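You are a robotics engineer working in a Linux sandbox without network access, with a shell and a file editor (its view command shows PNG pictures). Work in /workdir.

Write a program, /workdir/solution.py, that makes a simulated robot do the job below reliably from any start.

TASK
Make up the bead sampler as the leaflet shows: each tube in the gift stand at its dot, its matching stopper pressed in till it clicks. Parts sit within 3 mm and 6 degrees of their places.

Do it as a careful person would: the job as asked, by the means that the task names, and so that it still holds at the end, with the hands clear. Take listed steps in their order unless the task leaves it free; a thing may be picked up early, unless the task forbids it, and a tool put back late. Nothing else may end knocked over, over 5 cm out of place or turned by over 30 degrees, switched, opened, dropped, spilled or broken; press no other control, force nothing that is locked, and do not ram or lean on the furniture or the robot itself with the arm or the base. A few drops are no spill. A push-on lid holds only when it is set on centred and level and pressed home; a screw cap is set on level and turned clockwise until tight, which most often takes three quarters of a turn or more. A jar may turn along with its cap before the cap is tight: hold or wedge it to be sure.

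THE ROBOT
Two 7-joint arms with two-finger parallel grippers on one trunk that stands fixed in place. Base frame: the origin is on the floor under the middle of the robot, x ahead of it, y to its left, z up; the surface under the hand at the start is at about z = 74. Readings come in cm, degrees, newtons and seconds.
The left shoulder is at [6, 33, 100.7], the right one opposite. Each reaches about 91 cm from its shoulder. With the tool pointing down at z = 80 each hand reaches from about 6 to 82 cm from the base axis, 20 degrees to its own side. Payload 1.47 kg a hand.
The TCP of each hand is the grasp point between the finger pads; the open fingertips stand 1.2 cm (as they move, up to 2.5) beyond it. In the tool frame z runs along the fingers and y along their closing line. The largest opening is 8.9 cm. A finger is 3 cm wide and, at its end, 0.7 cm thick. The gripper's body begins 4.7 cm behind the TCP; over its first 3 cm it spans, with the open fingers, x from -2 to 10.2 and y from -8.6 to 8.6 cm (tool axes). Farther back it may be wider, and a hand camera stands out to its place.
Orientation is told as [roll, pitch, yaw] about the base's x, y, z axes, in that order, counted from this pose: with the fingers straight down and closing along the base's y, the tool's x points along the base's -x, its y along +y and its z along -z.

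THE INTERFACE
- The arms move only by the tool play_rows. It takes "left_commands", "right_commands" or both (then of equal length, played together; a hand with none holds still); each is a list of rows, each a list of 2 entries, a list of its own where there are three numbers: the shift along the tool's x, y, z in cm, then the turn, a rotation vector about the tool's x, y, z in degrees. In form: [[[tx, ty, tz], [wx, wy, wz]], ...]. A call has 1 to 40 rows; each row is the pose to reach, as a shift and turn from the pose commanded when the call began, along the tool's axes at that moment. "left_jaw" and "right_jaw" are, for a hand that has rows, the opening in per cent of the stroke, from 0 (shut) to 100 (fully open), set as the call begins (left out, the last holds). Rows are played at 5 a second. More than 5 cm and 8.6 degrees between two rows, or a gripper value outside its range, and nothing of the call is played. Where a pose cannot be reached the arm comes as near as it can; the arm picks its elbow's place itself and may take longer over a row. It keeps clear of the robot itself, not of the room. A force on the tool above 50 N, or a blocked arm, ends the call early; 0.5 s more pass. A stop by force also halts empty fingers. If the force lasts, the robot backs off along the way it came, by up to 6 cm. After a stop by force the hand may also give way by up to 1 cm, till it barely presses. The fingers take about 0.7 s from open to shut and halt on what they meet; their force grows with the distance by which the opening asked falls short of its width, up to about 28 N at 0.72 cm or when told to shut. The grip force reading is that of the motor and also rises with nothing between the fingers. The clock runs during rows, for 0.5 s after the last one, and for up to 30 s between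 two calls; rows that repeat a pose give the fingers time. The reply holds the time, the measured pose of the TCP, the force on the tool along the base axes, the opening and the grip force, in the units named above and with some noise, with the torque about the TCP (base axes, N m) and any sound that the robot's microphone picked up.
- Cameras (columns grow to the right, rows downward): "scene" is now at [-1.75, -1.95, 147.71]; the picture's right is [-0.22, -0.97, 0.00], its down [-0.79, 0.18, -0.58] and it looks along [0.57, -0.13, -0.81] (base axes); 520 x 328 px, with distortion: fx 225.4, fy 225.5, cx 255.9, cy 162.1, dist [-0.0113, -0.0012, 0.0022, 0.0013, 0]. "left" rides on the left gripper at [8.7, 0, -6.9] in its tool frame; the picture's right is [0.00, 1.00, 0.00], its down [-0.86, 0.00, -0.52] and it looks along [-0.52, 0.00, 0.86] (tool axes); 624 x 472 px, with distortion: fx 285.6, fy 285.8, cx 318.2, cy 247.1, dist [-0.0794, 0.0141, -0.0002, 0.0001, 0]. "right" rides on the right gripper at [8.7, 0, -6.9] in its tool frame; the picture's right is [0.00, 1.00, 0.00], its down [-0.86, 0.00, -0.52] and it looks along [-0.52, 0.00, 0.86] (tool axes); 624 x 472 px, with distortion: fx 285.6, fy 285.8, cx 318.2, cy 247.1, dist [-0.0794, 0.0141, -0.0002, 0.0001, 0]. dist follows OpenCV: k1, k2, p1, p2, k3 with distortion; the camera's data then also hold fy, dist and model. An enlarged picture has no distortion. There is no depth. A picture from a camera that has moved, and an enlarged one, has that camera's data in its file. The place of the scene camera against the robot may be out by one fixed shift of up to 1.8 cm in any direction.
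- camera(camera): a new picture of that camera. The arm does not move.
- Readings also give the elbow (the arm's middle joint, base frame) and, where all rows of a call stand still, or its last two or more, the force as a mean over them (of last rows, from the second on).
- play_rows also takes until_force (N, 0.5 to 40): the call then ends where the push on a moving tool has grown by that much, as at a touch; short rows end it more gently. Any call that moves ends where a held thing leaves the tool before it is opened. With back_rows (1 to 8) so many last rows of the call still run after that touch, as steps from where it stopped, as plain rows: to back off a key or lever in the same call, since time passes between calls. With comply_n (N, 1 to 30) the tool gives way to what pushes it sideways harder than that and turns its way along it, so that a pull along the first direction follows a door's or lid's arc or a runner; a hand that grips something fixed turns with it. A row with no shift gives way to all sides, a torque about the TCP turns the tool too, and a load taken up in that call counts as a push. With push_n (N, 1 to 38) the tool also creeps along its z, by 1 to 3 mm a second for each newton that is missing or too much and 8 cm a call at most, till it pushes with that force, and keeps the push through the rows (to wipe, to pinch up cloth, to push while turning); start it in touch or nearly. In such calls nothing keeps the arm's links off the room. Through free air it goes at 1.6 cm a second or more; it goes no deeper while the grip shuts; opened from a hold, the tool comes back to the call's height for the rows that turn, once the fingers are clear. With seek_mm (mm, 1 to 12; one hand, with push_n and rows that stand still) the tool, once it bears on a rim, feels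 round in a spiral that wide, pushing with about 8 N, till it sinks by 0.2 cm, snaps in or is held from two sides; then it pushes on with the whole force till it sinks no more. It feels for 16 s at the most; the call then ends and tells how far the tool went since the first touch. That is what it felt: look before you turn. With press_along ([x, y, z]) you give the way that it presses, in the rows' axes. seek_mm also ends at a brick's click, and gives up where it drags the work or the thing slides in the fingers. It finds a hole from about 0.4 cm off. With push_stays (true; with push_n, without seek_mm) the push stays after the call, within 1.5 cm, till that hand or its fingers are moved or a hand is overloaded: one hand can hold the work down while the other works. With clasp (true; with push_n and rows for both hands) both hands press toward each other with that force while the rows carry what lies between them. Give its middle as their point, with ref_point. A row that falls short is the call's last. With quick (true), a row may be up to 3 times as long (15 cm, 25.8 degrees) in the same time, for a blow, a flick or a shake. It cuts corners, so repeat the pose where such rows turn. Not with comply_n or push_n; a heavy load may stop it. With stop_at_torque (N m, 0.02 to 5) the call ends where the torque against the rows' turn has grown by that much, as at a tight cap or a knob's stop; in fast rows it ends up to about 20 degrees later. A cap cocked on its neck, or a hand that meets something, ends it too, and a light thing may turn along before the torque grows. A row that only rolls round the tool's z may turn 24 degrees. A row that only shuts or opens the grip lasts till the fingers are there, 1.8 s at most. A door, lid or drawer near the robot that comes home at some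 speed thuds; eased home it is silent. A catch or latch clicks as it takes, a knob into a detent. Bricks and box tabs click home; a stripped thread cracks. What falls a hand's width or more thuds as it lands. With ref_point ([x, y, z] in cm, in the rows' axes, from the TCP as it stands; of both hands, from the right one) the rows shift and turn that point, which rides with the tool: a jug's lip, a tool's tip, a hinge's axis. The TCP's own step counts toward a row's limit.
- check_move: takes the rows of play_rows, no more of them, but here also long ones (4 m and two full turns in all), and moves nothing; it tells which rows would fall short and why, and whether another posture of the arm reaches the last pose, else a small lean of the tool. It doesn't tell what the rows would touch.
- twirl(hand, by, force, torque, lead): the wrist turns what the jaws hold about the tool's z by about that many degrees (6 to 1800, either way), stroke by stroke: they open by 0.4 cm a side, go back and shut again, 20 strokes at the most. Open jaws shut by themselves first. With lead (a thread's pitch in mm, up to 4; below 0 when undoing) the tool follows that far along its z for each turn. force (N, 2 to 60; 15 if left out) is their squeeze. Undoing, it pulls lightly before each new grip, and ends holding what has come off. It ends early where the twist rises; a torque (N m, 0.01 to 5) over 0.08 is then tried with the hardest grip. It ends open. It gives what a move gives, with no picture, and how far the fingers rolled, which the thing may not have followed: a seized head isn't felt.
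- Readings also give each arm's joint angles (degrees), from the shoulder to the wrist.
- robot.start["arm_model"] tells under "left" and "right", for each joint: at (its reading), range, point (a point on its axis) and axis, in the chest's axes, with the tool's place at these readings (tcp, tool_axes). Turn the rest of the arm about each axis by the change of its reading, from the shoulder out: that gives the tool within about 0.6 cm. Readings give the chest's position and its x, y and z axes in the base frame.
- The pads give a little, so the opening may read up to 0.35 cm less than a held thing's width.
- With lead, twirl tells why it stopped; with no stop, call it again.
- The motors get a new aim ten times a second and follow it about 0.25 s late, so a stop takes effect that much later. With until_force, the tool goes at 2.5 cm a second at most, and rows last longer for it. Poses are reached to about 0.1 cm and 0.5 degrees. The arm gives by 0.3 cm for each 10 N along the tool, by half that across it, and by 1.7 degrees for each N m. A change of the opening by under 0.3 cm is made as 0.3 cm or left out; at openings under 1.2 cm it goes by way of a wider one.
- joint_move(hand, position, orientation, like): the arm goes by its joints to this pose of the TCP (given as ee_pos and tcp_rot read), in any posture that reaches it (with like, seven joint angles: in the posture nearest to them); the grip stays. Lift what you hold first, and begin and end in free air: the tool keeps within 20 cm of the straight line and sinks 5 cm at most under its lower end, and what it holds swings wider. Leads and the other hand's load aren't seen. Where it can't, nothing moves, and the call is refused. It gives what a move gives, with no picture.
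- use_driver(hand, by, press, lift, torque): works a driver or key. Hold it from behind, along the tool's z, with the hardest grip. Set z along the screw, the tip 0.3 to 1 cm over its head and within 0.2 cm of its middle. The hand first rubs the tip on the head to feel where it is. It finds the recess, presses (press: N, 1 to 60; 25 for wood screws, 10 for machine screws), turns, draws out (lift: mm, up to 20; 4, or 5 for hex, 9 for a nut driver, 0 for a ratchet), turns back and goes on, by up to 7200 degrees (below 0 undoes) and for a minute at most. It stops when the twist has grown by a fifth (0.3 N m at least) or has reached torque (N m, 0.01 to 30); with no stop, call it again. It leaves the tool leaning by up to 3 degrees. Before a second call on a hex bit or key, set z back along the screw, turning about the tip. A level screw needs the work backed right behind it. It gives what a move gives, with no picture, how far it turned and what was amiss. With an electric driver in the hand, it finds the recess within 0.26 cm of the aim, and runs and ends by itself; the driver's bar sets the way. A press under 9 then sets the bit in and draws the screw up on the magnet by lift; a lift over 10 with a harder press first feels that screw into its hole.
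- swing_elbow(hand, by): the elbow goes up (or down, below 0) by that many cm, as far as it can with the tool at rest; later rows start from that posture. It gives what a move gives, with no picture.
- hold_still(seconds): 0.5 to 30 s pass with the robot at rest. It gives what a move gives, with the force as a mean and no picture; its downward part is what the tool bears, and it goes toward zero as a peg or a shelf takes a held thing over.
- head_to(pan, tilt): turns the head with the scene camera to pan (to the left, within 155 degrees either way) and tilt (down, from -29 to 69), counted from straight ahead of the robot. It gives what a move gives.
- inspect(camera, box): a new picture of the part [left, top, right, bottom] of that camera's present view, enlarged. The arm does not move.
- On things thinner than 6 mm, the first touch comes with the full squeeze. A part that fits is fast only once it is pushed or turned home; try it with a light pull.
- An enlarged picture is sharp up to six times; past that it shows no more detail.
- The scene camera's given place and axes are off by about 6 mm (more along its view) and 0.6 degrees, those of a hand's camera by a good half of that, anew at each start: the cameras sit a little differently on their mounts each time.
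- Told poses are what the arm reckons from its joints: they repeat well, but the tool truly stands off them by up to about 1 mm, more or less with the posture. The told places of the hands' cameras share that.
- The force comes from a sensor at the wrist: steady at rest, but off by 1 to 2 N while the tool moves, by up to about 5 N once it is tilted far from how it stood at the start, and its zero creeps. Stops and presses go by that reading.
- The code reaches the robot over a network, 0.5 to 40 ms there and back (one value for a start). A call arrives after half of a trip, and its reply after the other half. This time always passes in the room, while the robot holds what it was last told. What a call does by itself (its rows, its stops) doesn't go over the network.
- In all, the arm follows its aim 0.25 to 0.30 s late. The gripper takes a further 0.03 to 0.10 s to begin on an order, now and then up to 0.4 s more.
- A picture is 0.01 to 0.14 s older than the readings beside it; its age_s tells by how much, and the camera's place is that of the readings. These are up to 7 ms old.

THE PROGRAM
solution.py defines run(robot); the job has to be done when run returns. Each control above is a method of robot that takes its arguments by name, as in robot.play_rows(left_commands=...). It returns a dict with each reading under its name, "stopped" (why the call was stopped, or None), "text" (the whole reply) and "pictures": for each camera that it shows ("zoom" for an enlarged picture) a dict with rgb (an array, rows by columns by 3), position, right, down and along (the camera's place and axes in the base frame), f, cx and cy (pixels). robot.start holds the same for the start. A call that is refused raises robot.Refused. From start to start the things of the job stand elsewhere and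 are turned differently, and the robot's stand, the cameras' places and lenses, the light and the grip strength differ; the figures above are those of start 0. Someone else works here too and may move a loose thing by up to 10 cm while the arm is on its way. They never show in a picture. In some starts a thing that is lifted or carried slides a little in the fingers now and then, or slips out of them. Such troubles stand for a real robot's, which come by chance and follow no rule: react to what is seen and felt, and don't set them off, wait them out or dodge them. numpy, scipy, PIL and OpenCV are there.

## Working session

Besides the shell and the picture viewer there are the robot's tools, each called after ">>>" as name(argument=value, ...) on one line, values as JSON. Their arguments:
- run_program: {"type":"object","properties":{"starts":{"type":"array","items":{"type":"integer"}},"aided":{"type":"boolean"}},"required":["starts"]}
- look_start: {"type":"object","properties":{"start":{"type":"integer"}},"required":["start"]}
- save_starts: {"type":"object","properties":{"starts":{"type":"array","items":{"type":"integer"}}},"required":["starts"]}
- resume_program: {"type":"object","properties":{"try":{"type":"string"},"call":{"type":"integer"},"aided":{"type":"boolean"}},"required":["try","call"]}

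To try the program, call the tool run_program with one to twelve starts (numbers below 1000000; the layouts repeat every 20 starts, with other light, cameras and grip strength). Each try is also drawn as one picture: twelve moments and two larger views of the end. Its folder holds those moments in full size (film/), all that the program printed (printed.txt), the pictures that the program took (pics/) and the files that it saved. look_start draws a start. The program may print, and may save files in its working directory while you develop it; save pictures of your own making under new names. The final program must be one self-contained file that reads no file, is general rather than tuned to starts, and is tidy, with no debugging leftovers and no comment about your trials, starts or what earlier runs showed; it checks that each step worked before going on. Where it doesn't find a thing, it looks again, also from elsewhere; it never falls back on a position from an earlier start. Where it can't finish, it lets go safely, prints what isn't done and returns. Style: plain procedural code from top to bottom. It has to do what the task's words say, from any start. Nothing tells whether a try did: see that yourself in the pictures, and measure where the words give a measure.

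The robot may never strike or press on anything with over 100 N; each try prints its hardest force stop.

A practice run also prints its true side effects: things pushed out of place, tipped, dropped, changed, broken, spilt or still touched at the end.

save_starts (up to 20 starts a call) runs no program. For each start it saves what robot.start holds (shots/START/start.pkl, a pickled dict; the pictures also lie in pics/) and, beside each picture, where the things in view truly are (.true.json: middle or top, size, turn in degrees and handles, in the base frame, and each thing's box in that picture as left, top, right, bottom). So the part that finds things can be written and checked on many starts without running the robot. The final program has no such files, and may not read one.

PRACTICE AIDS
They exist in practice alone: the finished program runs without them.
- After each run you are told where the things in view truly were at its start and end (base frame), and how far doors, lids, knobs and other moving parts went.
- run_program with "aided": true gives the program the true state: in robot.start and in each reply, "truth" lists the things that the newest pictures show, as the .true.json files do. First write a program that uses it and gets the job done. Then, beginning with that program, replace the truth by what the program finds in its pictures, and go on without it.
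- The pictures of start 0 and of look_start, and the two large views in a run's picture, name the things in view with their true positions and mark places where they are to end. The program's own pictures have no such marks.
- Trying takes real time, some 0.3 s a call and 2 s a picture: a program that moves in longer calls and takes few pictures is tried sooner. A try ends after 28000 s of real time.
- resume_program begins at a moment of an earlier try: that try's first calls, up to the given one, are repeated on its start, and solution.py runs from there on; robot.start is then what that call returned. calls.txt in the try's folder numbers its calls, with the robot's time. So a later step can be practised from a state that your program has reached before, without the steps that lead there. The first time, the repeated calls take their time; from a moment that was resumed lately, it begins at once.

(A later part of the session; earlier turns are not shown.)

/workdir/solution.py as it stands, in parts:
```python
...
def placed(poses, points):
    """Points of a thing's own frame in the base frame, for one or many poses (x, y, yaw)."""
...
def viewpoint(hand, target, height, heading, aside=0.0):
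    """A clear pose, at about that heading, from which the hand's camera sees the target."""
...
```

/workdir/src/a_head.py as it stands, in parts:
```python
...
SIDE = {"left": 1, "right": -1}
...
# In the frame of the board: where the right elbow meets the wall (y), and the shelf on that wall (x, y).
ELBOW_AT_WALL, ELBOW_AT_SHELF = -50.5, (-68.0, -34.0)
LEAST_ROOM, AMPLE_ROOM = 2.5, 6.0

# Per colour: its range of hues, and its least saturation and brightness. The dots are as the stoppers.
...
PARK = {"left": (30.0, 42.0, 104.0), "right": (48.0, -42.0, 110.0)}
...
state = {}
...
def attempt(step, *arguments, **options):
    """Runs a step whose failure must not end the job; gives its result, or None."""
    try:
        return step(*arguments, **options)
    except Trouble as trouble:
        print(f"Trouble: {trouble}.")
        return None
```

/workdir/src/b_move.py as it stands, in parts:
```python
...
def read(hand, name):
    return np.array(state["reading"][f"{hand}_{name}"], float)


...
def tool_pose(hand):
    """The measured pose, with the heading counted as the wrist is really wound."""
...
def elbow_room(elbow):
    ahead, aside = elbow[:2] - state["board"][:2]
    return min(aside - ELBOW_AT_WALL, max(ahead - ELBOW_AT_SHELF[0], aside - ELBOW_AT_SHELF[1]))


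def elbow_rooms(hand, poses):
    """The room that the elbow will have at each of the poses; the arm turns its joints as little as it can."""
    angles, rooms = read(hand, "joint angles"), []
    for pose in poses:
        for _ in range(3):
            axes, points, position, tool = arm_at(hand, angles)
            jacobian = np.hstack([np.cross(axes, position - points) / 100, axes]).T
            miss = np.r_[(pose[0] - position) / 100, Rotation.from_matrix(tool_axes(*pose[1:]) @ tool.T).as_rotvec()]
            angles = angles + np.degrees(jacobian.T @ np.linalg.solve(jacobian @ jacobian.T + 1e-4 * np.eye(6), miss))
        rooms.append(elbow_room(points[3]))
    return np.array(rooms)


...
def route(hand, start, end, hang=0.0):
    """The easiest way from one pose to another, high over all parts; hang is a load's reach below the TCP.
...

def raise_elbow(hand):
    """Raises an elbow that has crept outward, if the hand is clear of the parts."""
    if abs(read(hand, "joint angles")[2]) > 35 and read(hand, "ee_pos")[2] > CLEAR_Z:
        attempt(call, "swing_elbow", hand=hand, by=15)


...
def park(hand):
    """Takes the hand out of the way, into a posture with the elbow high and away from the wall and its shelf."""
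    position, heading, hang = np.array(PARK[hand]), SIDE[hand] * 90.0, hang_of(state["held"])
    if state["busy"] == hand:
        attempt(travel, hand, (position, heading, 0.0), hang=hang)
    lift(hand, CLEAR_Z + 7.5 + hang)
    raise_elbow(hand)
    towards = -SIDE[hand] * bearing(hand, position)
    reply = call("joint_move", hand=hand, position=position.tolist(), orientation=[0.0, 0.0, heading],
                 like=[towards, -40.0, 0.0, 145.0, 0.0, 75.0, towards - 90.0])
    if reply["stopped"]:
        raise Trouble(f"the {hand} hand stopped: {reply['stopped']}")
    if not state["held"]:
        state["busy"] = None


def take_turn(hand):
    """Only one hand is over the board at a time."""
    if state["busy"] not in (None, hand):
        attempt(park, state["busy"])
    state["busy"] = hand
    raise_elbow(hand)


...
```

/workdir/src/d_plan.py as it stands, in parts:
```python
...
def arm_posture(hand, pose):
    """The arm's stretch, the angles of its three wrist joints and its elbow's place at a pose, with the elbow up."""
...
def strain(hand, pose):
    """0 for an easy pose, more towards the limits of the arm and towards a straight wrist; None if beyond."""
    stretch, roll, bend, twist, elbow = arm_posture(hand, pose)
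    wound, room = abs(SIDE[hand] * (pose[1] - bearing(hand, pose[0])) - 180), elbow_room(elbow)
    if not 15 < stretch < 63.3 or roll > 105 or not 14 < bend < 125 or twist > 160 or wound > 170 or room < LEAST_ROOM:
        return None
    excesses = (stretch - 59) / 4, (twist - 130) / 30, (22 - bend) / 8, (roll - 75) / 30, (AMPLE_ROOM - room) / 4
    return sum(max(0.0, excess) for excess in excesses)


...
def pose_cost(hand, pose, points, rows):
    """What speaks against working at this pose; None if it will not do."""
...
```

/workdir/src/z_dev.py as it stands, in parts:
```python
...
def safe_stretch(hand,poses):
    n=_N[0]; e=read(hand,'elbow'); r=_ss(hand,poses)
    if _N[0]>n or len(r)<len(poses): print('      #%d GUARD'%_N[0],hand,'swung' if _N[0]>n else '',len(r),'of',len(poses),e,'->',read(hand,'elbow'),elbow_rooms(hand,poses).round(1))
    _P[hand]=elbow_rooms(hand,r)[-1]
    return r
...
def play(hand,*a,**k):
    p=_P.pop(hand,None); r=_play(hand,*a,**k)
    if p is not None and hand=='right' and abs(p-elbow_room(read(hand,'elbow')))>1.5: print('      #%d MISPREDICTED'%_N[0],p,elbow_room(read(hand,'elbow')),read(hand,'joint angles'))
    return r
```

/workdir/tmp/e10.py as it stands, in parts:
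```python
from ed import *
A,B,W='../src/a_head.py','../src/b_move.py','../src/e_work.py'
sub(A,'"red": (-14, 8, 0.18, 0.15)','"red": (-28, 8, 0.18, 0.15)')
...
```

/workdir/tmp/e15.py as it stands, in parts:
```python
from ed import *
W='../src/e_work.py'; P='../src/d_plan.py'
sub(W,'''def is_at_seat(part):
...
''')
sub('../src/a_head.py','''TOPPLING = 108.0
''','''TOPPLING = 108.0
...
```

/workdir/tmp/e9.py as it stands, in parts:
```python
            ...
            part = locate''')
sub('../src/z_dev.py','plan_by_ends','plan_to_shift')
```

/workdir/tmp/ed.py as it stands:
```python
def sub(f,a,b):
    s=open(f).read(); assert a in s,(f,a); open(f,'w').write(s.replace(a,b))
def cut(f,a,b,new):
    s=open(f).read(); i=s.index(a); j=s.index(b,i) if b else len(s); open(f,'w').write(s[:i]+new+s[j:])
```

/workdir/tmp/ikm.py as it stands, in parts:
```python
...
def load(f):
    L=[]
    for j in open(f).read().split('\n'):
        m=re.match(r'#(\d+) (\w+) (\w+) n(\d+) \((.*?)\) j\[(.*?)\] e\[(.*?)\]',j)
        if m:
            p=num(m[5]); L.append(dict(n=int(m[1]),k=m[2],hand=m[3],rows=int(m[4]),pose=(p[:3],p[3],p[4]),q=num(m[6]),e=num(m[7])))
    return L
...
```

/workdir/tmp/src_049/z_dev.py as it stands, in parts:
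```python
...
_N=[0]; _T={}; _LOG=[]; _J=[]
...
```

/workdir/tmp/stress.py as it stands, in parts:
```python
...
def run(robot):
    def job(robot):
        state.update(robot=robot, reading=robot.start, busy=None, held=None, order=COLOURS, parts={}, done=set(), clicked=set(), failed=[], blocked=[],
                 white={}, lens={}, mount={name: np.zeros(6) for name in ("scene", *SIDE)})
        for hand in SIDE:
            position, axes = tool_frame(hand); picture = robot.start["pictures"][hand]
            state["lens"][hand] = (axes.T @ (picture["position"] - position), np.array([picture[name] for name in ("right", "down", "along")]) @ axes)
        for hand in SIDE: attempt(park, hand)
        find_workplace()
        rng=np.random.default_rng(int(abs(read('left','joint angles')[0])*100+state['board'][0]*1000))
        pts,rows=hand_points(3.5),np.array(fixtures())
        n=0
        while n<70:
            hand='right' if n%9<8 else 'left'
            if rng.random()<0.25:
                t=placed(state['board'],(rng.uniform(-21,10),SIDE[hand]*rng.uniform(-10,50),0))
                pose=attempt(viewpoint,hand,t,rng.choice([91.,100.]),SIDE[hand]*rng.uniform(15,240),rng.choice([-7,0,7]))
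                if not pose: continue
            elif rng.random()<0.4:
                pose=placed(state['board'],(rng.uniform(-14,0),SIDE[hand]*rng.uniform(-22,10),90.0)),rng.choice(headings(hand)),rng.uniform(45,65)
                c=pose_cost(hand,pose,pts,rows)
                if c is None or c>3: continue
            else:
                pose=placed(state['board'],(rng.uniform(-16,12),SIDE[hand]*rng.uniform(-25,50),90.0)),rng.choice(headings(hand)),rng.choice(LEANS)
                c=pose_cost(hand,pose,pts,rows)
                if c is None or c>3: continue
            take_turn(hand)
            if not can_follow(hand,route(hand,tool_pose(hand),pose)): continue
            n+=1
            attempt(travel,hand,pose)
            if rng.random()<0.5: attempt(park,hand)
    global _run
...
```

```bash
cd /workdir && for d in runs/055_*; do echo == $d; grep -v '^ *$' $d/printed.txt | cut -c1-260; done
```

```text
== runs/055_start523
  #4 5s find_workplace (array([43.92,  0.69,  0.6 ]), array([ 61.71, -10.8 ,   0.46])) [0.1]
      #41 GUARD right  21 of 22 [  6.4  -33.38 130.51] -> [  6.4  -33.38 130.51] [16.4 16.8 17.2 17.6 17.9 18.3 18.7 19.1 19.4 19.8 19.5 19.3 19.2 19.4 19.8 17.3 14.9 12.6 10.5  8.5  6.7  5.7]
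      #43 GUARD right swung 1 of 1 [-17.6  -27.49 118.  ] -> [ -0.47 -36.8  129.49] [13.9]
      #44 GUARD right  13 of 22 [ -0.6  -36.02 129.6 ] -> [ -0.6  -36.02 129.6 ] [13.8 12.9 12.2 11.7 11.5 11.5 11.7 12.3 10.8  9.5  8.4  7.4  6.6  6.   5.4  5.   4.6  4.3  4.1  4.   4.   4.1]
      #45 GUARD right  1 of 9 [  1.2  -42.91 128.39] -> [  1.2  -42.91 128.39] [6.2 5.7 5.3 4.9 4.7 4.5 4.5 4.5 4.6]
      #47 GUARD right swung 8 of 8 [  1.21 -43.8  127.99] -> [  0.02 -41.39 128.59] [8.  7.7 7.5 7.4 7.4 7.6 8.  8.7]
least elbow room (6.0, 46)
cpu 15 mem 113
== runs/055_start526
  #4 7s find_workplace (array([65.39, -5.93,  0.36]), array([87.76, -7.67, -0.79])) [0.1]
least elbow room (8.2, 48)
cpu 13 mem 113
== runs/055_start528
  #4 6s find_workplace (array([55.66,  4.18, -0.44]), array([77.76, 15.65, -8.07])) [0.1]
      #152 GUARD right  21 of 22 [ 13.49 -21.19 127.  ] -> [ 13.49 -21.19 127.  ] [25.1 22.4 19.8 17.4 15.4 13.8 12.5 11.6 11.  10.5 10.4 10.8  9.7  8.8  8.1  7.7  7.4  7.1  6.8  6.5  6.   5.4]
      #154 GUARD right swung 2 of 2 [  6.6  -41.02 129.41] -> [  6.68 -38.7  129.91] [7.2 6.5]
      #232 GUARD right  8 of 22 [  7.51 -35.8  130.3 ] -> [  7.51 -35.8  130.3 ] [10.5  9.2  8.3  7.6  7.2  7.1  7.5  6.3  5.2  4.1  3.1  2.1  1.1  0.2 -0.7 -1.6 -2.4 -3.1 -3.8 -4.4 -5.  -5.5]
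      #234 GUARD right swung 1 of 18 [  8.41 -41.1  129.21] -> [  7.69 -38.9  129.8 ] [ 6.5  5.5  4.6  3.7  2.8  2.   1.1  0.3 -0.5 -1.2 -1.9 -2.6 -3.2 -3.8 -4.4 -4.8 -5.3 -5.6]
      #236 GUARD right swung 6 of 17 [  7.4  -39.8  129.61] -> [  6.61 -36.89 130.21] [8.8 8.3 7.7 7.2 6.7 6.2 5.7 5.3 4.8 4.4 4.  3.6 3.2 2.8 2.4 2.  1.6]
      #237 GUARD right  1 of 11 [  4.92 -39.8  129.7 ] -> [  4.92 -39.8  129.7 ] [6.1 5.6 5.2 4.8 4.4 4.1 3.7 3.4 3.  2.7 2.3]
      #239 GUARD right swung 10 of 10 [  4.7  -40.2  129.58] -> [  4.42 -38.   130.  ] [8.  7.8 7.6 7.3 7.2 7.  6.9 6.8 6.8 6.8]
      #255 GUARD right  5 of 8 [  6.39 -33.1  130.48] -> [  6.39 -33.1  130.48] [13.2 14.  12.4  9.3  6.3  3.3  1.9  3.1]
      #257 GUARD right swung 1 of 3 [ -6.28 -30.7  127.7 ] -> [ -6.21 -30.71 127.7 ] [3.1 1.  2.1]
      #259 MOVE ([ 47.99 -42.04 110.  ], -89.90, -0.20) [ -12.3   -9.3    0.2  105.2   -0.1   84.  -102.2] -> ['([ 47.99 -42.04 110.  ], -89.90, -0.20)', '([ 25.66 -39.56 101.8 ], -105.00, 0.00)'] got ([ 32.03 -40.26 104.17], -100.70, -0.30) [  -0.1   -0.3 -10
Trouble: the right elbow would come too near the wall.
      #261 GUARD right swung 1 of 21 [ -9.3  -29.89 126.12] -> [ -9.3  -29.89 126.12] [ 3.   3.9  4.9  6.2  7.7  9.3 11.2 13.3 13.7 14.  14.4 14.9 15.6 16.3 17.1 17.9 18.8 19.7 20.8 22.  23.5]
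      #263 GUARD right swung 1 of 20 [ -9.3  -29.89 126.12] -> [ -9.3  -29.89 126.12] [ 3.9  4.9  6.2  7.7  9.3 11.2 13.3 13.7 14.  14.4 14.9 15.6 16.3 17.1 17.9 18.8 19.7 20.8 22.  23.5]
      #265 GUARD right swung 1 of 19 [ -8.29 -30.6  126.7 ] -> [ -8.29 -30.6  126.7 ] [ 4.9  6.2  7.7  9.4 11.2 13.3 13.7 13.9 14.3 14.9 15.6 16.3 17.1 17.9 18.8 19.8 20.8 22.1 23.6]
least elbow room (3.0, 258)
cpu 16 mem 113
== runs/055_start531
  #3 7s find_workplace (array([55.9 ,  3.  , -1.53]), array([76.79, 13.64, -2.47])) [0.1]
      #35 GUARD right  20 of 21 [ 20.9  -22.7  124.31] -> [ 20.9  -22.7  124.31] [24.8 24.6 24.2 23.8 23.4 22.9 22.3 21.8 21.1 20.5 19.8 19.  18.2 17.4 16.6 16.  13.9 11.8  9.6  7.5  5.6]
      #37 GUARD right swung 1 of 1 [ 31.61 -40.38 114.02] -> [ 23.   -26.5  124.21] [20.3]
      #74 GUARD right swung 6 of 6 [  4.72 -41.81 129.09] -> [  4.61 -39.6  129.69] [7.8 7.7 7.7 7.6 7.5 7.3]
least elbow room (5.7, 73)
cpu 14 mem 113
== runs/055_start538
  #4 6s find_workplace (array([48.38,  3.05, -0.25]), array([67.81, 15.52, -0.88])) [0.1]
      #60 GUARD right  9 of 10 [  6.4  -33.51 130.49] -> [  6.4  -33.51 130.49] [13.9 14.4 14.8 15.3 15.8 13.7 11.5  9.3  7.3  5.3]
      #62 GUARD right swung 1 of 1 [-12.29 -28.41 123.71] -> [-12.09 -30.8  124.21] [5.5]
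      #64 GUARD right swung 14 of 14 [-14.11 -30.61 122.51] -> [-13.6 -33.5 123.1] [ 6.1  8.5 10.9 13.5 14.5 14.5 14.4 14.4 14.4 14.2 14.1 13.9 13.7 13.6]
      #127 GUARD right  12 of 13 [ 18.59 -28.19 127.2 ] -> [ 18.59 -28.19 127.2 ] [19.3 18.3 17.6 17.  16.6 16.2 15.8 15.5 15.  14.4 12.3  9.   5.9]
      #129 GUARD right swung 1 of 1 [-10.69 -35.02 125.3 ] -> [-10.59 -35.01 125.29] [5.9]
      #131 GUARD right  1 of 22 [-13.61 -36.62 122.82] -> [-13.61 -36.62 122.82] [ 6.1  6.   5.9  5.9  6.   6.1  6.2  6.4  6.7  7.   7.4  7.7  8.2  8.7  9.2  9.7 10.3 10.9 11.6 12.2 12.9 13.6]
      #133 GUARD right swung 1 of 22 [-13.49 -36.5  122.91] -> [-13.49 -36.5  122.91] [ 6.   5.9  5.9  6.   6.1  6.2  6.4  6.7  7.   7.4  7.7  8.2  8.7  9.2  9.7 10.3 10.9 11.6 12.2 12.9 13.6 14.3]
      #135 GUARD right swung 22 of 22 [-13.7 -35.7 122.9] -> [-11.91 -40.41 123.31] [ 7.6  7.4  7.3  7.3  7.3  7.4  7.5  7.7  7.9  8.2  8.5  8.8  9.2  9.7 10.2 10.7 11.2 11.8 12.4 13.  13.7 14.3]
      #264 MISPREDICTED 24.854888225308905 23.029584228801642 [-86.7 -16.4  90.8 135.6 -33.1  37.9  99.7]
      #267 stop play_rows stopped in row 19 (right hand): the arm was blocked (forearm on something outside); the commanded pose is now the measured one
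LEANT #267 play_rows the right forearm leant on something, up to 26 N [  0.91 -46.19 126.92]
      #267 MISPREDICTED 6.475862571035016 1.2595842288016428 [-129.4   32.8  122.4  131.5  -34.5   50.2   14.4]
      #267 MOVE ([ 55.13 -46.75  89.98], -299.91, 45.10) [-163.9  -29.6  161.3   96.3  -30.1   80.7  129.4] -> ['([ 55.13 -46.75  90.  ], -299.91, 45.10)', '([ 48. -42. 110.], -90.00, 0.00)'] got ([ 51.15 -43.96 101.  ], -183.33, 20.40) [  0.1  20.4 176.7] [-1
Trouble: the right hand stopped: stopped in row 19 (right hand): the arm was blocked (forearm on something outside); the commanded pose is now the measured one.
LEANT #268 swing_elbow the right forearm leant on something, up to 12 N [  1.5  -39.09 129.49]
      #286 GUARD right  10 of 22 [ 12.31  -9.2  117.4 ] -> [ 12.31  -9.2  117.4 ] [32.  30.6 29.8 28.7 25.2 21.6 18.  14.5 11.1  8.   5.1  2.4  0.1 -1.8 -3.3 -4.6 -5.5 -6.1 -6.6 -6.9 -7.1 -7.2]
      #287 MISPREDICTED 7.959503400315086 6.4495842288016405 [-93.1  23.  139.6 136.3 -40.3  55.9  79.3]
      #288 GUARD right swung 1 of 14 [  9.   -41.   129.21] -> [  6.8  -38.99 129.8 ] [ 5.8  3.3  1.2 -0.7 -2.2 -3.4 -4.3 -5.  -5.5 -5.8 -6.1 -6.3 -6.4 -6.6]
      #290 GUARD right swung 1 of 13 [  6.41 -41.7  129.2 ] -> [  3.68 -38.9  129.81] [ 6.7  5.   3.6  2.5  1.6  0.9  0.4  0.1 -0.2 -0.4 -0.6 -0.8 -1.1]
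      #292 GUARD right swung 2 of 12 [  3.81 -41.79 129.1 ] -> [  1.09 -38.29 129.61] [7.8 6.7 5.9 5.3 4.9 4.7 4.6 4.7 4.8 5.  5.2 5.4]
      #293 MISPREDICTED 6.7324179328521865 4.359584228801637 [-125.7   30.3  152.7  138.8  -19.8   54.7   19.8]
      #294 GUARD right swung 1 of 10 [  1.72 -43.09 128.39] -> [  0.39 -40.9  128.81] [5.7 5.1 4.7 4.4 4.4 4.4 4.5 4.7 4.9 5. ]
      #296 GUARD right swung 9 of 9 [  0.8  -42.69 128.42] -> [ -0.2  -40.39 128.89] [6.6 6.2 6.1 6.1 6.2 6.5 6.8 7.1 7.4]
least elbow room (1.3, 267)
cpu 16 mem 113
== runs/055_start539
  #4 9s find_workplace (array([56.09, -2.87, -0.37]), array([77.09, -5.97,  4.74])) [0.1]
      #138 GUARD right  16 of 22 [ 20.78 -15.71 119.9 ] -> [ 20.78 -15.71 119.9 ] [32.7 31.  29.4 27.8 26.4 25.  23.6 22.3 20.9 18.9 16.6 14.4 12.4 10.6  8.8  7.2  5.7  4.4  3.2  2.3  1.5  0.9]
      #139 MISPREDICTED 7.197603971077655 4.084658871172195 [-111.7   40.   133.5  139.9  -48.9   59.3   58.6]
      #140 GUARD right swung 14 of 14 [  3.59 -49.29 125.5 ] -> [ -1.22 -37.9  129.2 ] [10.7 10.7 11.  11.4 12.  12.  11.9 11.9 12.1 12.3 12.5 12.7 12.8 12.7]
      #141 MISPREDICTED 12.746241818476186 9.584658871172195 [-114.9   24.2  118.3  103.8  -21.1   88.5  -83.9]
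      #267 MISPREDICTED 25.128935488872315 31.816401685952968 [-135.   -28.9  168.7   99.5   31.2   28.1  -43. ]
      #268 MISPREDICTED 32.95163965861271 36.16465887117219 [-139.5  -54.5  157.5   54.3   49.8   73.   -92. ]
      #270 MISPREDICTED 17.215273568048183 14.674658871172191 [-135.7   14.8  131.1  104.9  -10.9   84.9  -93. ]
least elbow room (4.1, 139)
cpu 15 mem 113
```

```bash
cd /workdir && grep right runs/055_start538/joints.txt | awk -F'[# ]' '$2>=250' | cut -c1-150; echo; grep right runs/055_start539/joints.txt | awk -F'[# ]' '($2>=128 && $2<=145) || $2>=258' | cut -c1-150; cat > tmp/wound.py <<'EOF'
import sys,glob; sys.path.insert(0,'/workdir/tmp')
import ikm,numpy as np
for d in sorted(glob.glob('/workdir/runs/'+sys.argv[1]+'*/joints.txt')):
    L=ikm.load(d); o=[]
    for h in('left','right'):
        M=[x for x in L if x['hand']==h]
        if M:
            x=max(M,key=lambda x:abs(x['q'][2])); o.append('%s #%d %s'%(h,x['n'],x['q'][:4]))
    print(d.split('/')[-2],*o)
EOF
python3 tmp/wound.py 04; python3 tmp/wound.py 05
```

```text
#250 play_ right n13 ([ 47.89 -42.12 110.  ], -90.00, 0.20) j[ -16.  -10.    3.  105.    1.   84. -103.] e[  6. -33. 130.] F[0.1 0.  0. ] g8.88
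#251 joint right n0 ([ 48.01 -42.02 110.03], -89.90, 0.20) j[ -10.   -9.   -2.  105.   -0.   84. -102.] e[  6. -33. 131.] F[-0.3  0.1  0.1] g8.88
#257 play_ right n17 ([43.63  3.9  89.79], -89.94, 64.10) j[  15.   10.   13.  133.   94.   51. -139.] e[ 16. -29. 129.] F[-0.4 -0.2  0.3] g8.88
#258 play_ right n17 ([ 47.87 -42.12 110.07], -90.40, 0.20) j[  -8.   -9.   -4.  105.   -0.   84. -101.] e[  6. -33. 130.] F[-0.2  0.1  0. ] g8.88
#259 joint right n0 ([ 48.09 -41.93 109.94], -89.80, 0.20) j[  -8.   -9.   -4.  105.   -0.   84. -102.] e[  7. -33. 130.] F[-0.2 -0.1  0.1] g8.88
#261 play_ right n17 ([39.19  3.91 89.81], -0.25, 62.30) j[  22.   56.   18.   60.   23.  116. -139.] e[ 30. -21. 113.] F[-0.2  0.2 -0.3] g8.88
#263 play_ right n23 ([ 43.83 -10.97  90.03], -88.10, 13.30) j[ 22.  -4.   4. 135.  18.  45. -79.] e[  9. -32. 130.] F[-0.4  0.   0. ] g8.88
#264 play_ right n23 ([ 52.59 -37.95  90.07], -248.60, 37.60) j[-87. -16.  91. 136. -33.  38. 100.] e[ 11. -24. 129.] F[-0.7  0.2 -0.3] g8.88
#265 play_ right n8 ([ 55.12 -46.73  89.97], -300.01, 45.10) j[-132.  -47.  118.   98.   -2.   74.  110.] e[ 25. -19. 119.] F[-0.4  0.2 -0.4] g8.88
#266 swing right n0 ([ 55.13 -46.75  89.98], -299.91, 45.10) j[-164.  -30.  161.   96.  -30.   81.  129.] e[ 24. -29. 124.] F[-0.4 -0.2  0. ] g8.88
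#267 play_ right n23 ([ 51.15 -43.96 101.  ], -183.33, 20.40) j[-129.   33.  122.  132.  -34.   50.   14.] e[  1. -46. 127.] F[-0.2 -0.1  0. ] g8.88
#268 swing right n0 ([ 51.08 -44.16 100.98], -183.87, 20.30) j[-152.   21.  140.  133.  -15.   44.    0.] e[  2. -39. 129.] F[-0.2  0.2 -0.1] g8.88
#269 joint right n0 ([ 48.01 -42.   110.03], -89.90, 0.10) j[ -11.   -9.   -1.  105.    0.   84. -102.] e[  7. -33. 130.] F[-0.2  0.2  0.1] g8.88
#271 play_ right n14 ([39.1  -4.19 99.88], -135.00, -0.30) j[  4.  -8.  35. 119.   5.  68.  -8.] e[  6. -30. 130.] F[-0.4 -0.2  0.1] g8.88
#272 swing right n0 ([39.1  -4.22 99.88], -134.90, -0.30) j[  4.  -8.  35. 119.   5.  68.  -8.] e[  6. -30. 130.] F[-0.6 -0.2  0.1] g8.88
#273 play_ right n14 ([ 47.8  -42.11 109.96], -90.20, 0.30) j[  -7.  -10.   -5.  106.   -0.   84. -102.] e[  6. -34. 131.] F[-0.3 -0.2 -0.4] g8.88
#274 joint right n0 ([ 48.   -41.95 109.97], -90.20, 0.20) j[  -7.   -9.   -5.  105.   -0.   84. -101.] e[  6. -34. 131.] F[-0.1  0.1  0.2] g8.88
#276 play_ right n12 ([ 37.   -38.75  90.02], -164.62, 5.00) j[-18. -30.   6. 157.   7.  48. -32.] e[ -3. -29. 129.] F[ 0.1  0.  -0.3] g8.88
#277 play_ right n13 ([ 48.02 -42.02 109.99], -90.20, -0.20) j[ -13.   -9.    1.  105.   -0.   84. -102.] e[  7. -33. 130.] F[-0.4 -0.3 -0.1] g8.88
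#278 joint right n0 ([ 48.04 -41.92 110.01], -90.20, -0.20) j[ -13.   -9.    1.  105.    0.   84. -102.] e[  6. -33. 130.] F[-0.3 -0.1 -0.1] g8.88
#280 play_ right n17 ([55.88  3.41 90.1 ], -134.65, 15.10) j[ 18.  23.  19. 104.  -7.  39.  -5.] e[ 21. -26. 126.] F[-0.5 -0.1  0.1] g8.88
#281 play_ right n17 ([ 47.93 -41.89 109.98], -90.10, -0.10) j[ -12.   -9.   -0.  105.   -0.   84. -102.] e[  6. -33. 131.] F[ 0.   0.  -0.1] g8.88
#282 joint right n0 ([ 48.03 -42.01 110.02], -90.10, -0.10) j[ -12.   -9.   -0.  105.   -0.   84. -102.] e[  6. -33. 130.] F[-0.1 -0.1 -0.1] g8.88
#284 play_ right n23 ([37.48  8.89 91.82], -240.55, 31.70) j[-64. -54. 105.  91.  21.  81. 100.] e[ -0.  -9. 117.] F[-0.4 -0.2  0.2] g8.88
#285 play_ right n3 ([36.54 13.48 89.92], -254.98, 35.30) j[-80. -64. 111.  64.  26. 100. 116.] e[  6.  -5. 112.] F[-0.5 -0.1 -0.2] g8.88
#286 swing right n0 ([36.53 13.48 89.98], -254.88, 35.30) j[-100.  -46.  157.   66.   -8.   96.  136.] e[ 12.  -9. 117.] F[-0.2 -0.1 -0.2] g8.88
#287 play_ right n11 ([40.94 -8.24 97.71], -190.32, 21.40) j[-93.  23. 140. 136. -40.  56.  79.] e[  9. -41. 129.] F[-0.2 -0.1 -0.2] g8.88
#288 swing right n0 ([41.04 -8.25 97.76], -190.45, 21.40) j[-107.   20.  151.  137.  -34.   53.   75.] e[  7. -39. 130.] F[ 0.1 -0.1 -0.2] g8.88
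#289 play_ right n2 ([ 41.49 -10.63  98.68], -183.23, 19.70) j[-106.   25.  148.  138.  -34.   54.   64.] e[  6. -42. 129.] F[-0.1  0.  -0.1] g8.88
#290 swing right n0 ([ 41.48 -10.64  98.73], -183.33, 19.70) j[-125.   22.  164.  139.  -25.   50.   57.] e[  4. -39. 130.] F[-0.4  0.4 -0.3] g8.88
#291 play_ right n2 ([ 42.03 -13.04  99.54], -175.80, 18.50) j[-118.   26.  154.  140.  -27.   52.   47.] e[  4. -42. 129.] F[-0.2 -0.1 -0.4] g8.88
#292 swing right n0 ([ 42.02 -13.03  99.52], -175.90, 18.50) j[-138.   24.  172.  140.  -17.   48.   39.] e[  1. -38. 130.] F[-0.3 -0.2  0.1] g8.88
#293 play_ right n3 ([ 42.95 -17.9  101.29], -161.70, 15.30) j[-126.   30.  153.  139.  -20.   55.   20.] e[  2. -43. 128.] F[0.  0.1 0. ] g8.88
#294 swing right n0 ([ 42.99 -17.95 101.29], -161.80, 15.30) j[-135.   28.  161.  139.  -14.   53.   15.] e[  0. -41. 129.] F[-0.1  0.   0.1] g8.88
#295 play_ right n2 ([ 43.51 -20.27 102.27], -154.53, 14.10) j[-131.   30.  153.  137.  -15.   57.    5.] e[  1. -43. 128.] F[0.  0.1 0. ] g8.88
#296 swing right n0 ([ 43.53 -20.25 102.23], -154.55, 14.00) j[-140.   28.  161.  137.   -9.   56.    1.] e[ -0. -40. 129.] F[-0.1 -0.1 -0.3] g8.88
#297 play_ right n10 ([ 48.07 -42.   110.01], -89.80, -0.10) j[-124.   19.  123.  104.  -16.   86.  -88.] e[  6. -41. 129.] F[ 0.  -0.1  0.1] g8.88
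#298 swing right n0 ([ 48.06 -41.95 109.99], -89.80, -0.10) j[-135.   15.  131.  105.  -12.   85.  -92.] e[  6. -39. 130.] F[-0.3 -0.3  0. ] g8.88
#299 joint right n0 ([ 47.97 -41.96 109.98], -89.90, 0.00) j[ -10.   -9.   -2.  105.   -0.   84. -102.] e[  6. -33. 130.] F[-0.3  0.2  0.3] g8.88

#128 play_ right n23 ([ 38.32 -43.74  93.98], -241.27, 16.80) j[-39. -36.  26. 155.   4.  46.  43.] e[ -3. -23. 127.] F[ 0.2  0.3 -0.6] g8.88
#129 play_ right n5 ([ 36.53 -44.17  91.05], -269.87, 19.70) j[-49. -35.  40. 155.   3.  48.  74.] e[ -0. -21. 127.] F[ 0.1  0.6 -0.3] g8.88
#130 swing right n0 ([ 36.53 -44.17  91.05], -269.77, 19.70) j[-34. -30.  25. 155. -10.  49.  84.] e[ -2. -25. 128.] F[-0.1  0.2 -0.5] g8.88
#132 play_ right n18 ([ 37.81 -14.16  90.88], -165.20, -0.20) j[  2. -17.  27. 142.   9.  53.   8.] e[  2. -31. 130.] F[-0.4  0.1 -0.4] g8.88
#133 play_ right n13 ([ 47.9  -42.1  109.94], -89.90, 0.20) j[  -1.   -9.  -10.  105.   -1.   84. -101.] e[  6. -34. 130.] F[0.  0.3 0. ] g8.88
#134 joint right n0 ([ 48.01 -42.01 110.01], -90.00, 0.10) j[  -9.   -9.   -3.  105.   -0.   84. -102.] e[  6. -33. 130.] F[-0.1  0.1 -0.1] g8.88
#136 play_ right n23 ([ 46.78 -18.98  95.51], -242.25, 33.30) j[-53. -35.  79. 130.   2.  56.  85.] e[  1. -17. 125.] F[ 0.3  0.5 -0.2] g8.88
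#137 play_ right n9 ([ 46.19 -10.12  89.91], -299.69, 45.80) j[-100.  -62.  110.   77.   22.  109.  128.] e[ 16.  -8. 113.] F[0.  0.5 0.4] g8.88
#138 swing right n0 ([ 46.23 -10.15  89.98], -299.51, 45.60) j[-125.  -40.  157.   78.   -6.  105.  151.] e[ 21. -16. 120.] F[ 0.1  0.6 -0.3] g8.88
#139 play_ right n17 ([ 47.02 -26.62 100.31], -191.52, 22.20) j[-112.   40.  134.  140.  -49.   59.   59.] e[  4. -49. 126.] F[ 0.3  0.1 -0.5] g8.88
#140 swing right n0 ([ 47.02 -26.63 100.35], -191.62, 22.20) j[-154.   27.  167.  143.  -21.   45.   38.] e[ -1. -38. 129.] F[ 0.2  0.1 -0.3] g8.88
#141 play_ right n15 ([ 48.1  -41.98 109.97], -89.90, 0.00) j[-115.   24.  118.  104.  -21.   88.  -84.] e[  6. -44. 128.] F[-0.2  0.3 -0.4] g8.88
#142 swing right n0 ([ 48.09 -41.97 110.01], -89.90, 0.00) j[-135.   15.  131.  104.  -11.   86.  -92.] e[  6. -39. 130.] F[-0.1  0.2 -0.6] g8.88
#143 joint right n0 ([ 47.97 -41.98 109.99], -89.80, -0.10) j[ -10.   -9.   -2.  105.   -0.   84. -102.] e[  6. -33. 131.] F[-0.5  0.5  0. ] g8.88
#258 play_ right n15 ([ 44.28 -33.82  91.08], -179.90, -0.30) j[-13. -12.  11. 140.   3.  53.  -4.] e[  5. -32. 130.] F[ 0.2 -0.2 -0.7] g8.88
#259 play_ right n14 ([ 47.97 -42.02 110.04], -90.20, 0.10) j[  -7.   -9.   -5.  105.   -1.   84. -101.] e[  6. -34. 131.] F[-0.2 -0.2 -0.2] g8.88
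#260 joint right n0 ([ 47.96 -42.01 110.03], -90.30, 0.10) j[  -7.   -9.   -4.  105.   -1.   84. -101.] e[  6. -34. 131.] F[-0.2 -0.2 -0.3] g8.88
#262 play_ right n23 ([52.66 -7.13 91.59], -240.40, 41.70) j[-84. -40. 117. 104.  -7.  62. 101.] e[  9. -12. 122.] F[ 0.5  0.4 -0.8] g8.88
#263 play_ right n3 ([53.23 -3.87 90.07], -254.86, 45.50) j[-95. -54. 122.  82.   1.  80. 109.] e[ 12.  -8. 116.] F[ 0.2  0.5 -0.3] g8.88
#264 swing right n0 ([53.21 -3.82 90.11], -254.99, 45.50) j[-125.  -39.  170.   81.  -32.   88.  129.] e[ 20. -15. 120.] F[ 0.2  0.6 -0.8] g8.88
#266 swing right n0 ([53.22 -3.86 90.07], -254.99, 45.50) j[-125.  -39.  169.   80.  -32.   88.  129.] e[ 20. -15. 120.] F[ 0.4  0.5 -0.6] g8.88
#267 play_ right n23 ([60.58  7.24 90.03], -125.25, 28.60) j[-135.  -29.  169.  100.   31.   28.  -43.] e[ 20. -20. 124.] F[ 0.1 -0.2 -0.3] g8.88
#268 play_ right n8 ([63.41 11.53 89.92], -75.20, 29.70) j[-140.  -54.  158.   54.   50.   73.  -92.] e[ 28. -17. 114.] F[ 0.1 -0.5 -0.7] g8.88
#269 swing right n0 ([63.38 11.54 89.98], -75.35, 29.80) j[-146.  -53.  171.   55.   39.   69.  -89.] e[ 28. -19. 114.] F[-0.5 -0.7 -0.5] g8.88
#270 play_ right n19 ([ 48.1  -42.12 109.89], -89.70, 0.20) j[-136.   15.  131.  105.  -11.   85.  -93.] e[  6. -39. 130.] F[ 0.1 -0.1 -0.4] g8.88
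#271 swing right n0 ([ 48.13 -42.1  109.85], -89.70, 0.20) j[-173.   10.  163.  105.   -2.   84. -100.] e[  6. -34. 130.] F[-0.4 -0.4 -0.4] g8.88
#272 joint right n0 ([ 47.97 -42.04 110.  ], -89.80, 0.00) j[ -11.   -9.   -1.  105.   -0.   84. -102.] e[  6. -33. 131.] F[-0.2  0.2 -0.2] g8.88
#274 play_ right n23 ([ 51.05 -17.12  94.49], -241.91, -3.80) j[ -3.   4.  21. 117.   3.  61.  79.] e[ 13. -31. 130.] F[-0.2 -0.1 -0.4] g8.88
#275 play_ right n7 ([ 51.85 -10.08  89.99], -284.99, -4.90) j[  5.  11.  21. 117.   0.  50. 131.] e[ 16. -30. 129.] F[-0.4 -0.3 -0.2] g8.88
040_start264 left #59 [-6. 43. 51. 81.] right #2 [-52.   8.  64. 106.]
040_start266 left #694 [-174.   48.  163.  141.] right #947 [-37.  50.  40.  84.]
040_start272 left #2226 [-111.  -46.  167.   65.] right #2305 [-65. -53.  84. 153.]
040_start283 left #12 [ -3.  22.  50. 102.] right #34 [ -8.  15.  48. 108.]
041_start301 left #18 [ 2. 40. 47. 77.] right #3 [ 76. -19. -44. 117.]
041_start304 left #17 [11. 46. 47. 67.] right #306 [ -8.  14.  42. 100.]
041_start306 left #17 [14. 43. 32. 65.] right #297 [ 3. 33. 34. 73.]
041_start309 left #18 [ -6.  24.  54. 101.] right #36 [-15.  19.  57. 108.]
041_start312 left #19 [ 4. 31. 51. 92.] right #302 [-33.   2.  55. 126.]
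041_start318 left #15 [-3. 22. 42. 98.] right #35 [ 1. 34. 50. 87.]
044_start309 left #18 [ -6.  23.  52. 101.] right #36 [-16.  19.  58. 108.]
045_start1009 left #14 [ -2.  20.  48. 103.] right #37 [-14.  17.  55. 108.]
045_start309 left #12 [ -2.  22.  48. 101.] right #36 [-14.  18.  57. 108.]
045_start329 left #64 [-21.  -0.  50. 129.] right #37 [-19.  20.  62. 108.]
045_start349 left #169 [  2.   8.  45. 106.] right #36 [-13.  19.  56. 107.]
046_start1009 left #55 [ -1.   9.  54. 115.] right #37 [-14.  18.  56. 108.]
046_start309 left #18 [ -6.  24.  53. 101.] right #36 [-16.  19.  59. 108.]
046_start349 left #54 [  5.   6.  46. 116.] right #36 [-14.  19.  57. 107.]
046_start369 left #13 [  2.  19.  43. 103.] right #36 [ -8.  14.  49. 110.]
047_start421 left #16 [ 3. 40. 48. 77.] right #33 [ 2. 33. 38. 84.]
047_start424 left #17 [11. 48. 48. 64.] right #34 [-3. 25. 36. 93.]
047_start426 left #59 [-45.  30.  64. 106.] right #296 [ 46. -37. -42. 117.]
047_start433 left #444 [-125.  -35.  164.   78.] right #569 [ -1.   6.  27. 106.]
047_start435 left #17 [16. 48. 45. 62.] right #484 [-20.   8.  48. 106.]
047_start437 left #17 [14. 43. 32. 65.] right #348 [ 2. 33. 34. 73.]
048_start442 left #441 [-39.  -3.  59. 129.] right #665 [-1. 20. 43. 94.]
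048_start443 left #350 [-13.   2.  62. 119.] right #35 [ -7.  16.  48. 107.]
051_start2019 left #17 [ 2. 40. 47. 77.] right #2 [ 71. -14. -41. 121.]
054_start506 left #55 [10. 36. 29. 65.] right #9 [-1. 49. 41. 64.]
054_start507 left #128 [ 4. 37. 46. 86.] right #55 [-125.  -48.  165.   65.]
054_start508 left #67 [-10.  13.  36. 117.] right #97 [ 47. -16. -50. 105.]
054_start511 left #162 [-52. -45.  92. 122.] right #12 [-26.  62.  68. 104.]
054_start518 left #139 [-76.   0.  70. 140.] right #56 [-27.  10.  61. 124.]
054_start519 left #39 [-37. -55.  67. 152.] right #75 [-42.  32.  55. 102.]
055_start523 left #246 [-19.  48.  44.  85.] right #42 [ -1. -57.  73. 161.]
055_start526 left #226 [  4. -13.  30. 138.] right #2 [ 132.  -11. -124.  100.]
055_start528 left #181 [-173.   48.  162.  141.] right #150 [ -2.  24.  62. 117.]
055_start531 left #97 [-27.  11.  28. 118.] right #36 [-27.  60.  73. 110.]
055_start538 left #108 [-120.  -30.  163.   96.] right #292 [-138.   24.  172.  140.]
055_start539 left #150 [-168.   49.  159.  141.] right #269 [-146.  -53.  171.   55.]
```

```bash
cd /workdir/tmp && python3 - <<'EOF'
from ed import *
sub('../src/a_head.py','''= -50.5, (-68.0, -34.0)
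LEAST_ROOM, AMPLE_ROOM = 2.5, 6.0
''','''= -49.0, (-68.0, -34.0)
LEAST_ROOM, AMPLE_ROOM = 2.0, 5.0
''')
sub('../src/d_plan.py','or room < LEAST_ROOM:','or room < 4:')
sub('../src/d_plan.py','(AMPLE_ROOM - room) / 4','(7 - room) / 4')
cut('../src/b_move.py','def elbow_rooms','''        for _ in range(3):''','''def is_wound_up(angles):
    """Whether the shoulder's two rolling joints have turned far against each other."""
    return abs(angles[0] - angles[2]) > 160


def elbow_rooms(hand, poses):
    """The room that the elbow is sure to have at each of the poses.

    The arm turns its joints as little as it can; once it is wound up, it strays from that."""
    angles, doubt, rooms = read(hand, "joint angles"), 0.0, []
    for pose in poses:
''')
sub('../src/b_move.py','''        rooms.append(elbow_room(points[3]))
''','''        doubt += 1.0 * is_wound_up(angles)
        rooms.append(elbow_room(points[3]) - doubt)
''')
sub('../src/b_move.py','''        attempt(travel, hand, (position, heading, 0.0), hang=hang)
''','''        raise_elbow(hand)
        attempt(move, hand, *route(hand, tool_pose(hand), (position, heading, 0.0), hang))
''')
sub('../src/b_move.py','''    """Only one hand is over the board at a time."""
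    if state["busy"] not in (None, hand):
''','''    """Only one hand is over the board at a time; an arm that is wound up starts afresh."""
    if state["busy"] and (state["busy"] != hand or is_wound_up(read(hand, "joint angles"))):
''')
sub('../src/z_dev.py',"abs(p-elbow_room(read(hand,'elbow')))>1.5","p-elbow_room(read(hand,'elbow'))>1.0")
sub('../src/z_dev.py',"if _N[0]>n or len(r)<len(poses): print(","if hand=='right' and _N[0]>n: print(")
sub('../src/z_dev.py',"elbow_rooms(hand,poses).round(1))","elbow_rooms(hand,poses).round(1)[:6],read(hand,'joint angles')[:3])")
sub('stress.py',"""            elif rng.random()<0.4:""","""            elif rng.random()<0.3:
                pose=placed(state['board'],(rng.uniform(-16,5),SIDE[hand]*rng.uniform(-12,48),90.0)),SIDE[hand]*rng.uniform(220,320),rng.uniform(20,50)
                c=pose_cost(hand,pose,pts,rows)
                if c is None or c>3: continue
            elif rng.random()<0.3:""")
sub('stress.py',"rng.random()<0.5: attempt(park","rng.random()<0.25: attempt(park")
EOF
cd .. && sh build.sh tmp/stress.py && cat > tmp/vp.py <<'EOF'
import sys; sys.path.insert(0,'/workdir')
import solution as s, pickle, numpy as np
class Rb: pass
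r=Rb(); r.start=pickle.load(open('/workdir/shots/0/start.pkl','rb'))
for b in ((50,-12),(55,-2),(45,-2),(55,-7),(45,-7),(65,-7),(65,-12),(55,3),(60,-7),(55,-12),(50,3)):
  for dx,dy in ((0,0),(2,2.5)):
    B=np.array([b[0]+dx,b[1]+dy,0.]); s.state.update(robot=r,reading=r.start,board=B,stand=B+(2.5,0,0),leaflet=B+(21,0,0),parts={})
    o=[]
    for a,c,h in s.SURVEY+s.WIDER_SURVEY:
        t=s.placed(B,(a,-c,0))
        try: p=s.viewpoint('right',t,101.,-h); o.append('%.0f/%.0f'%(s.elbow_room(s.arm_posture('right',p)[4]),np.linalg.norm((p[0]-t)[:2])))
        except s.Trouble: o.append('NONE')
    print(B[:2],*o,'park %.0f'%s.elbow_room(s.arm_posture('right',(np.array(s.PARK['right']),-90.,0.))[4]))
EOF
python3 tmp/vp.py
```

```text
python3.13: can't open file '/workdir/tmp/vp.py': [Errno 2] No such file or directory
```

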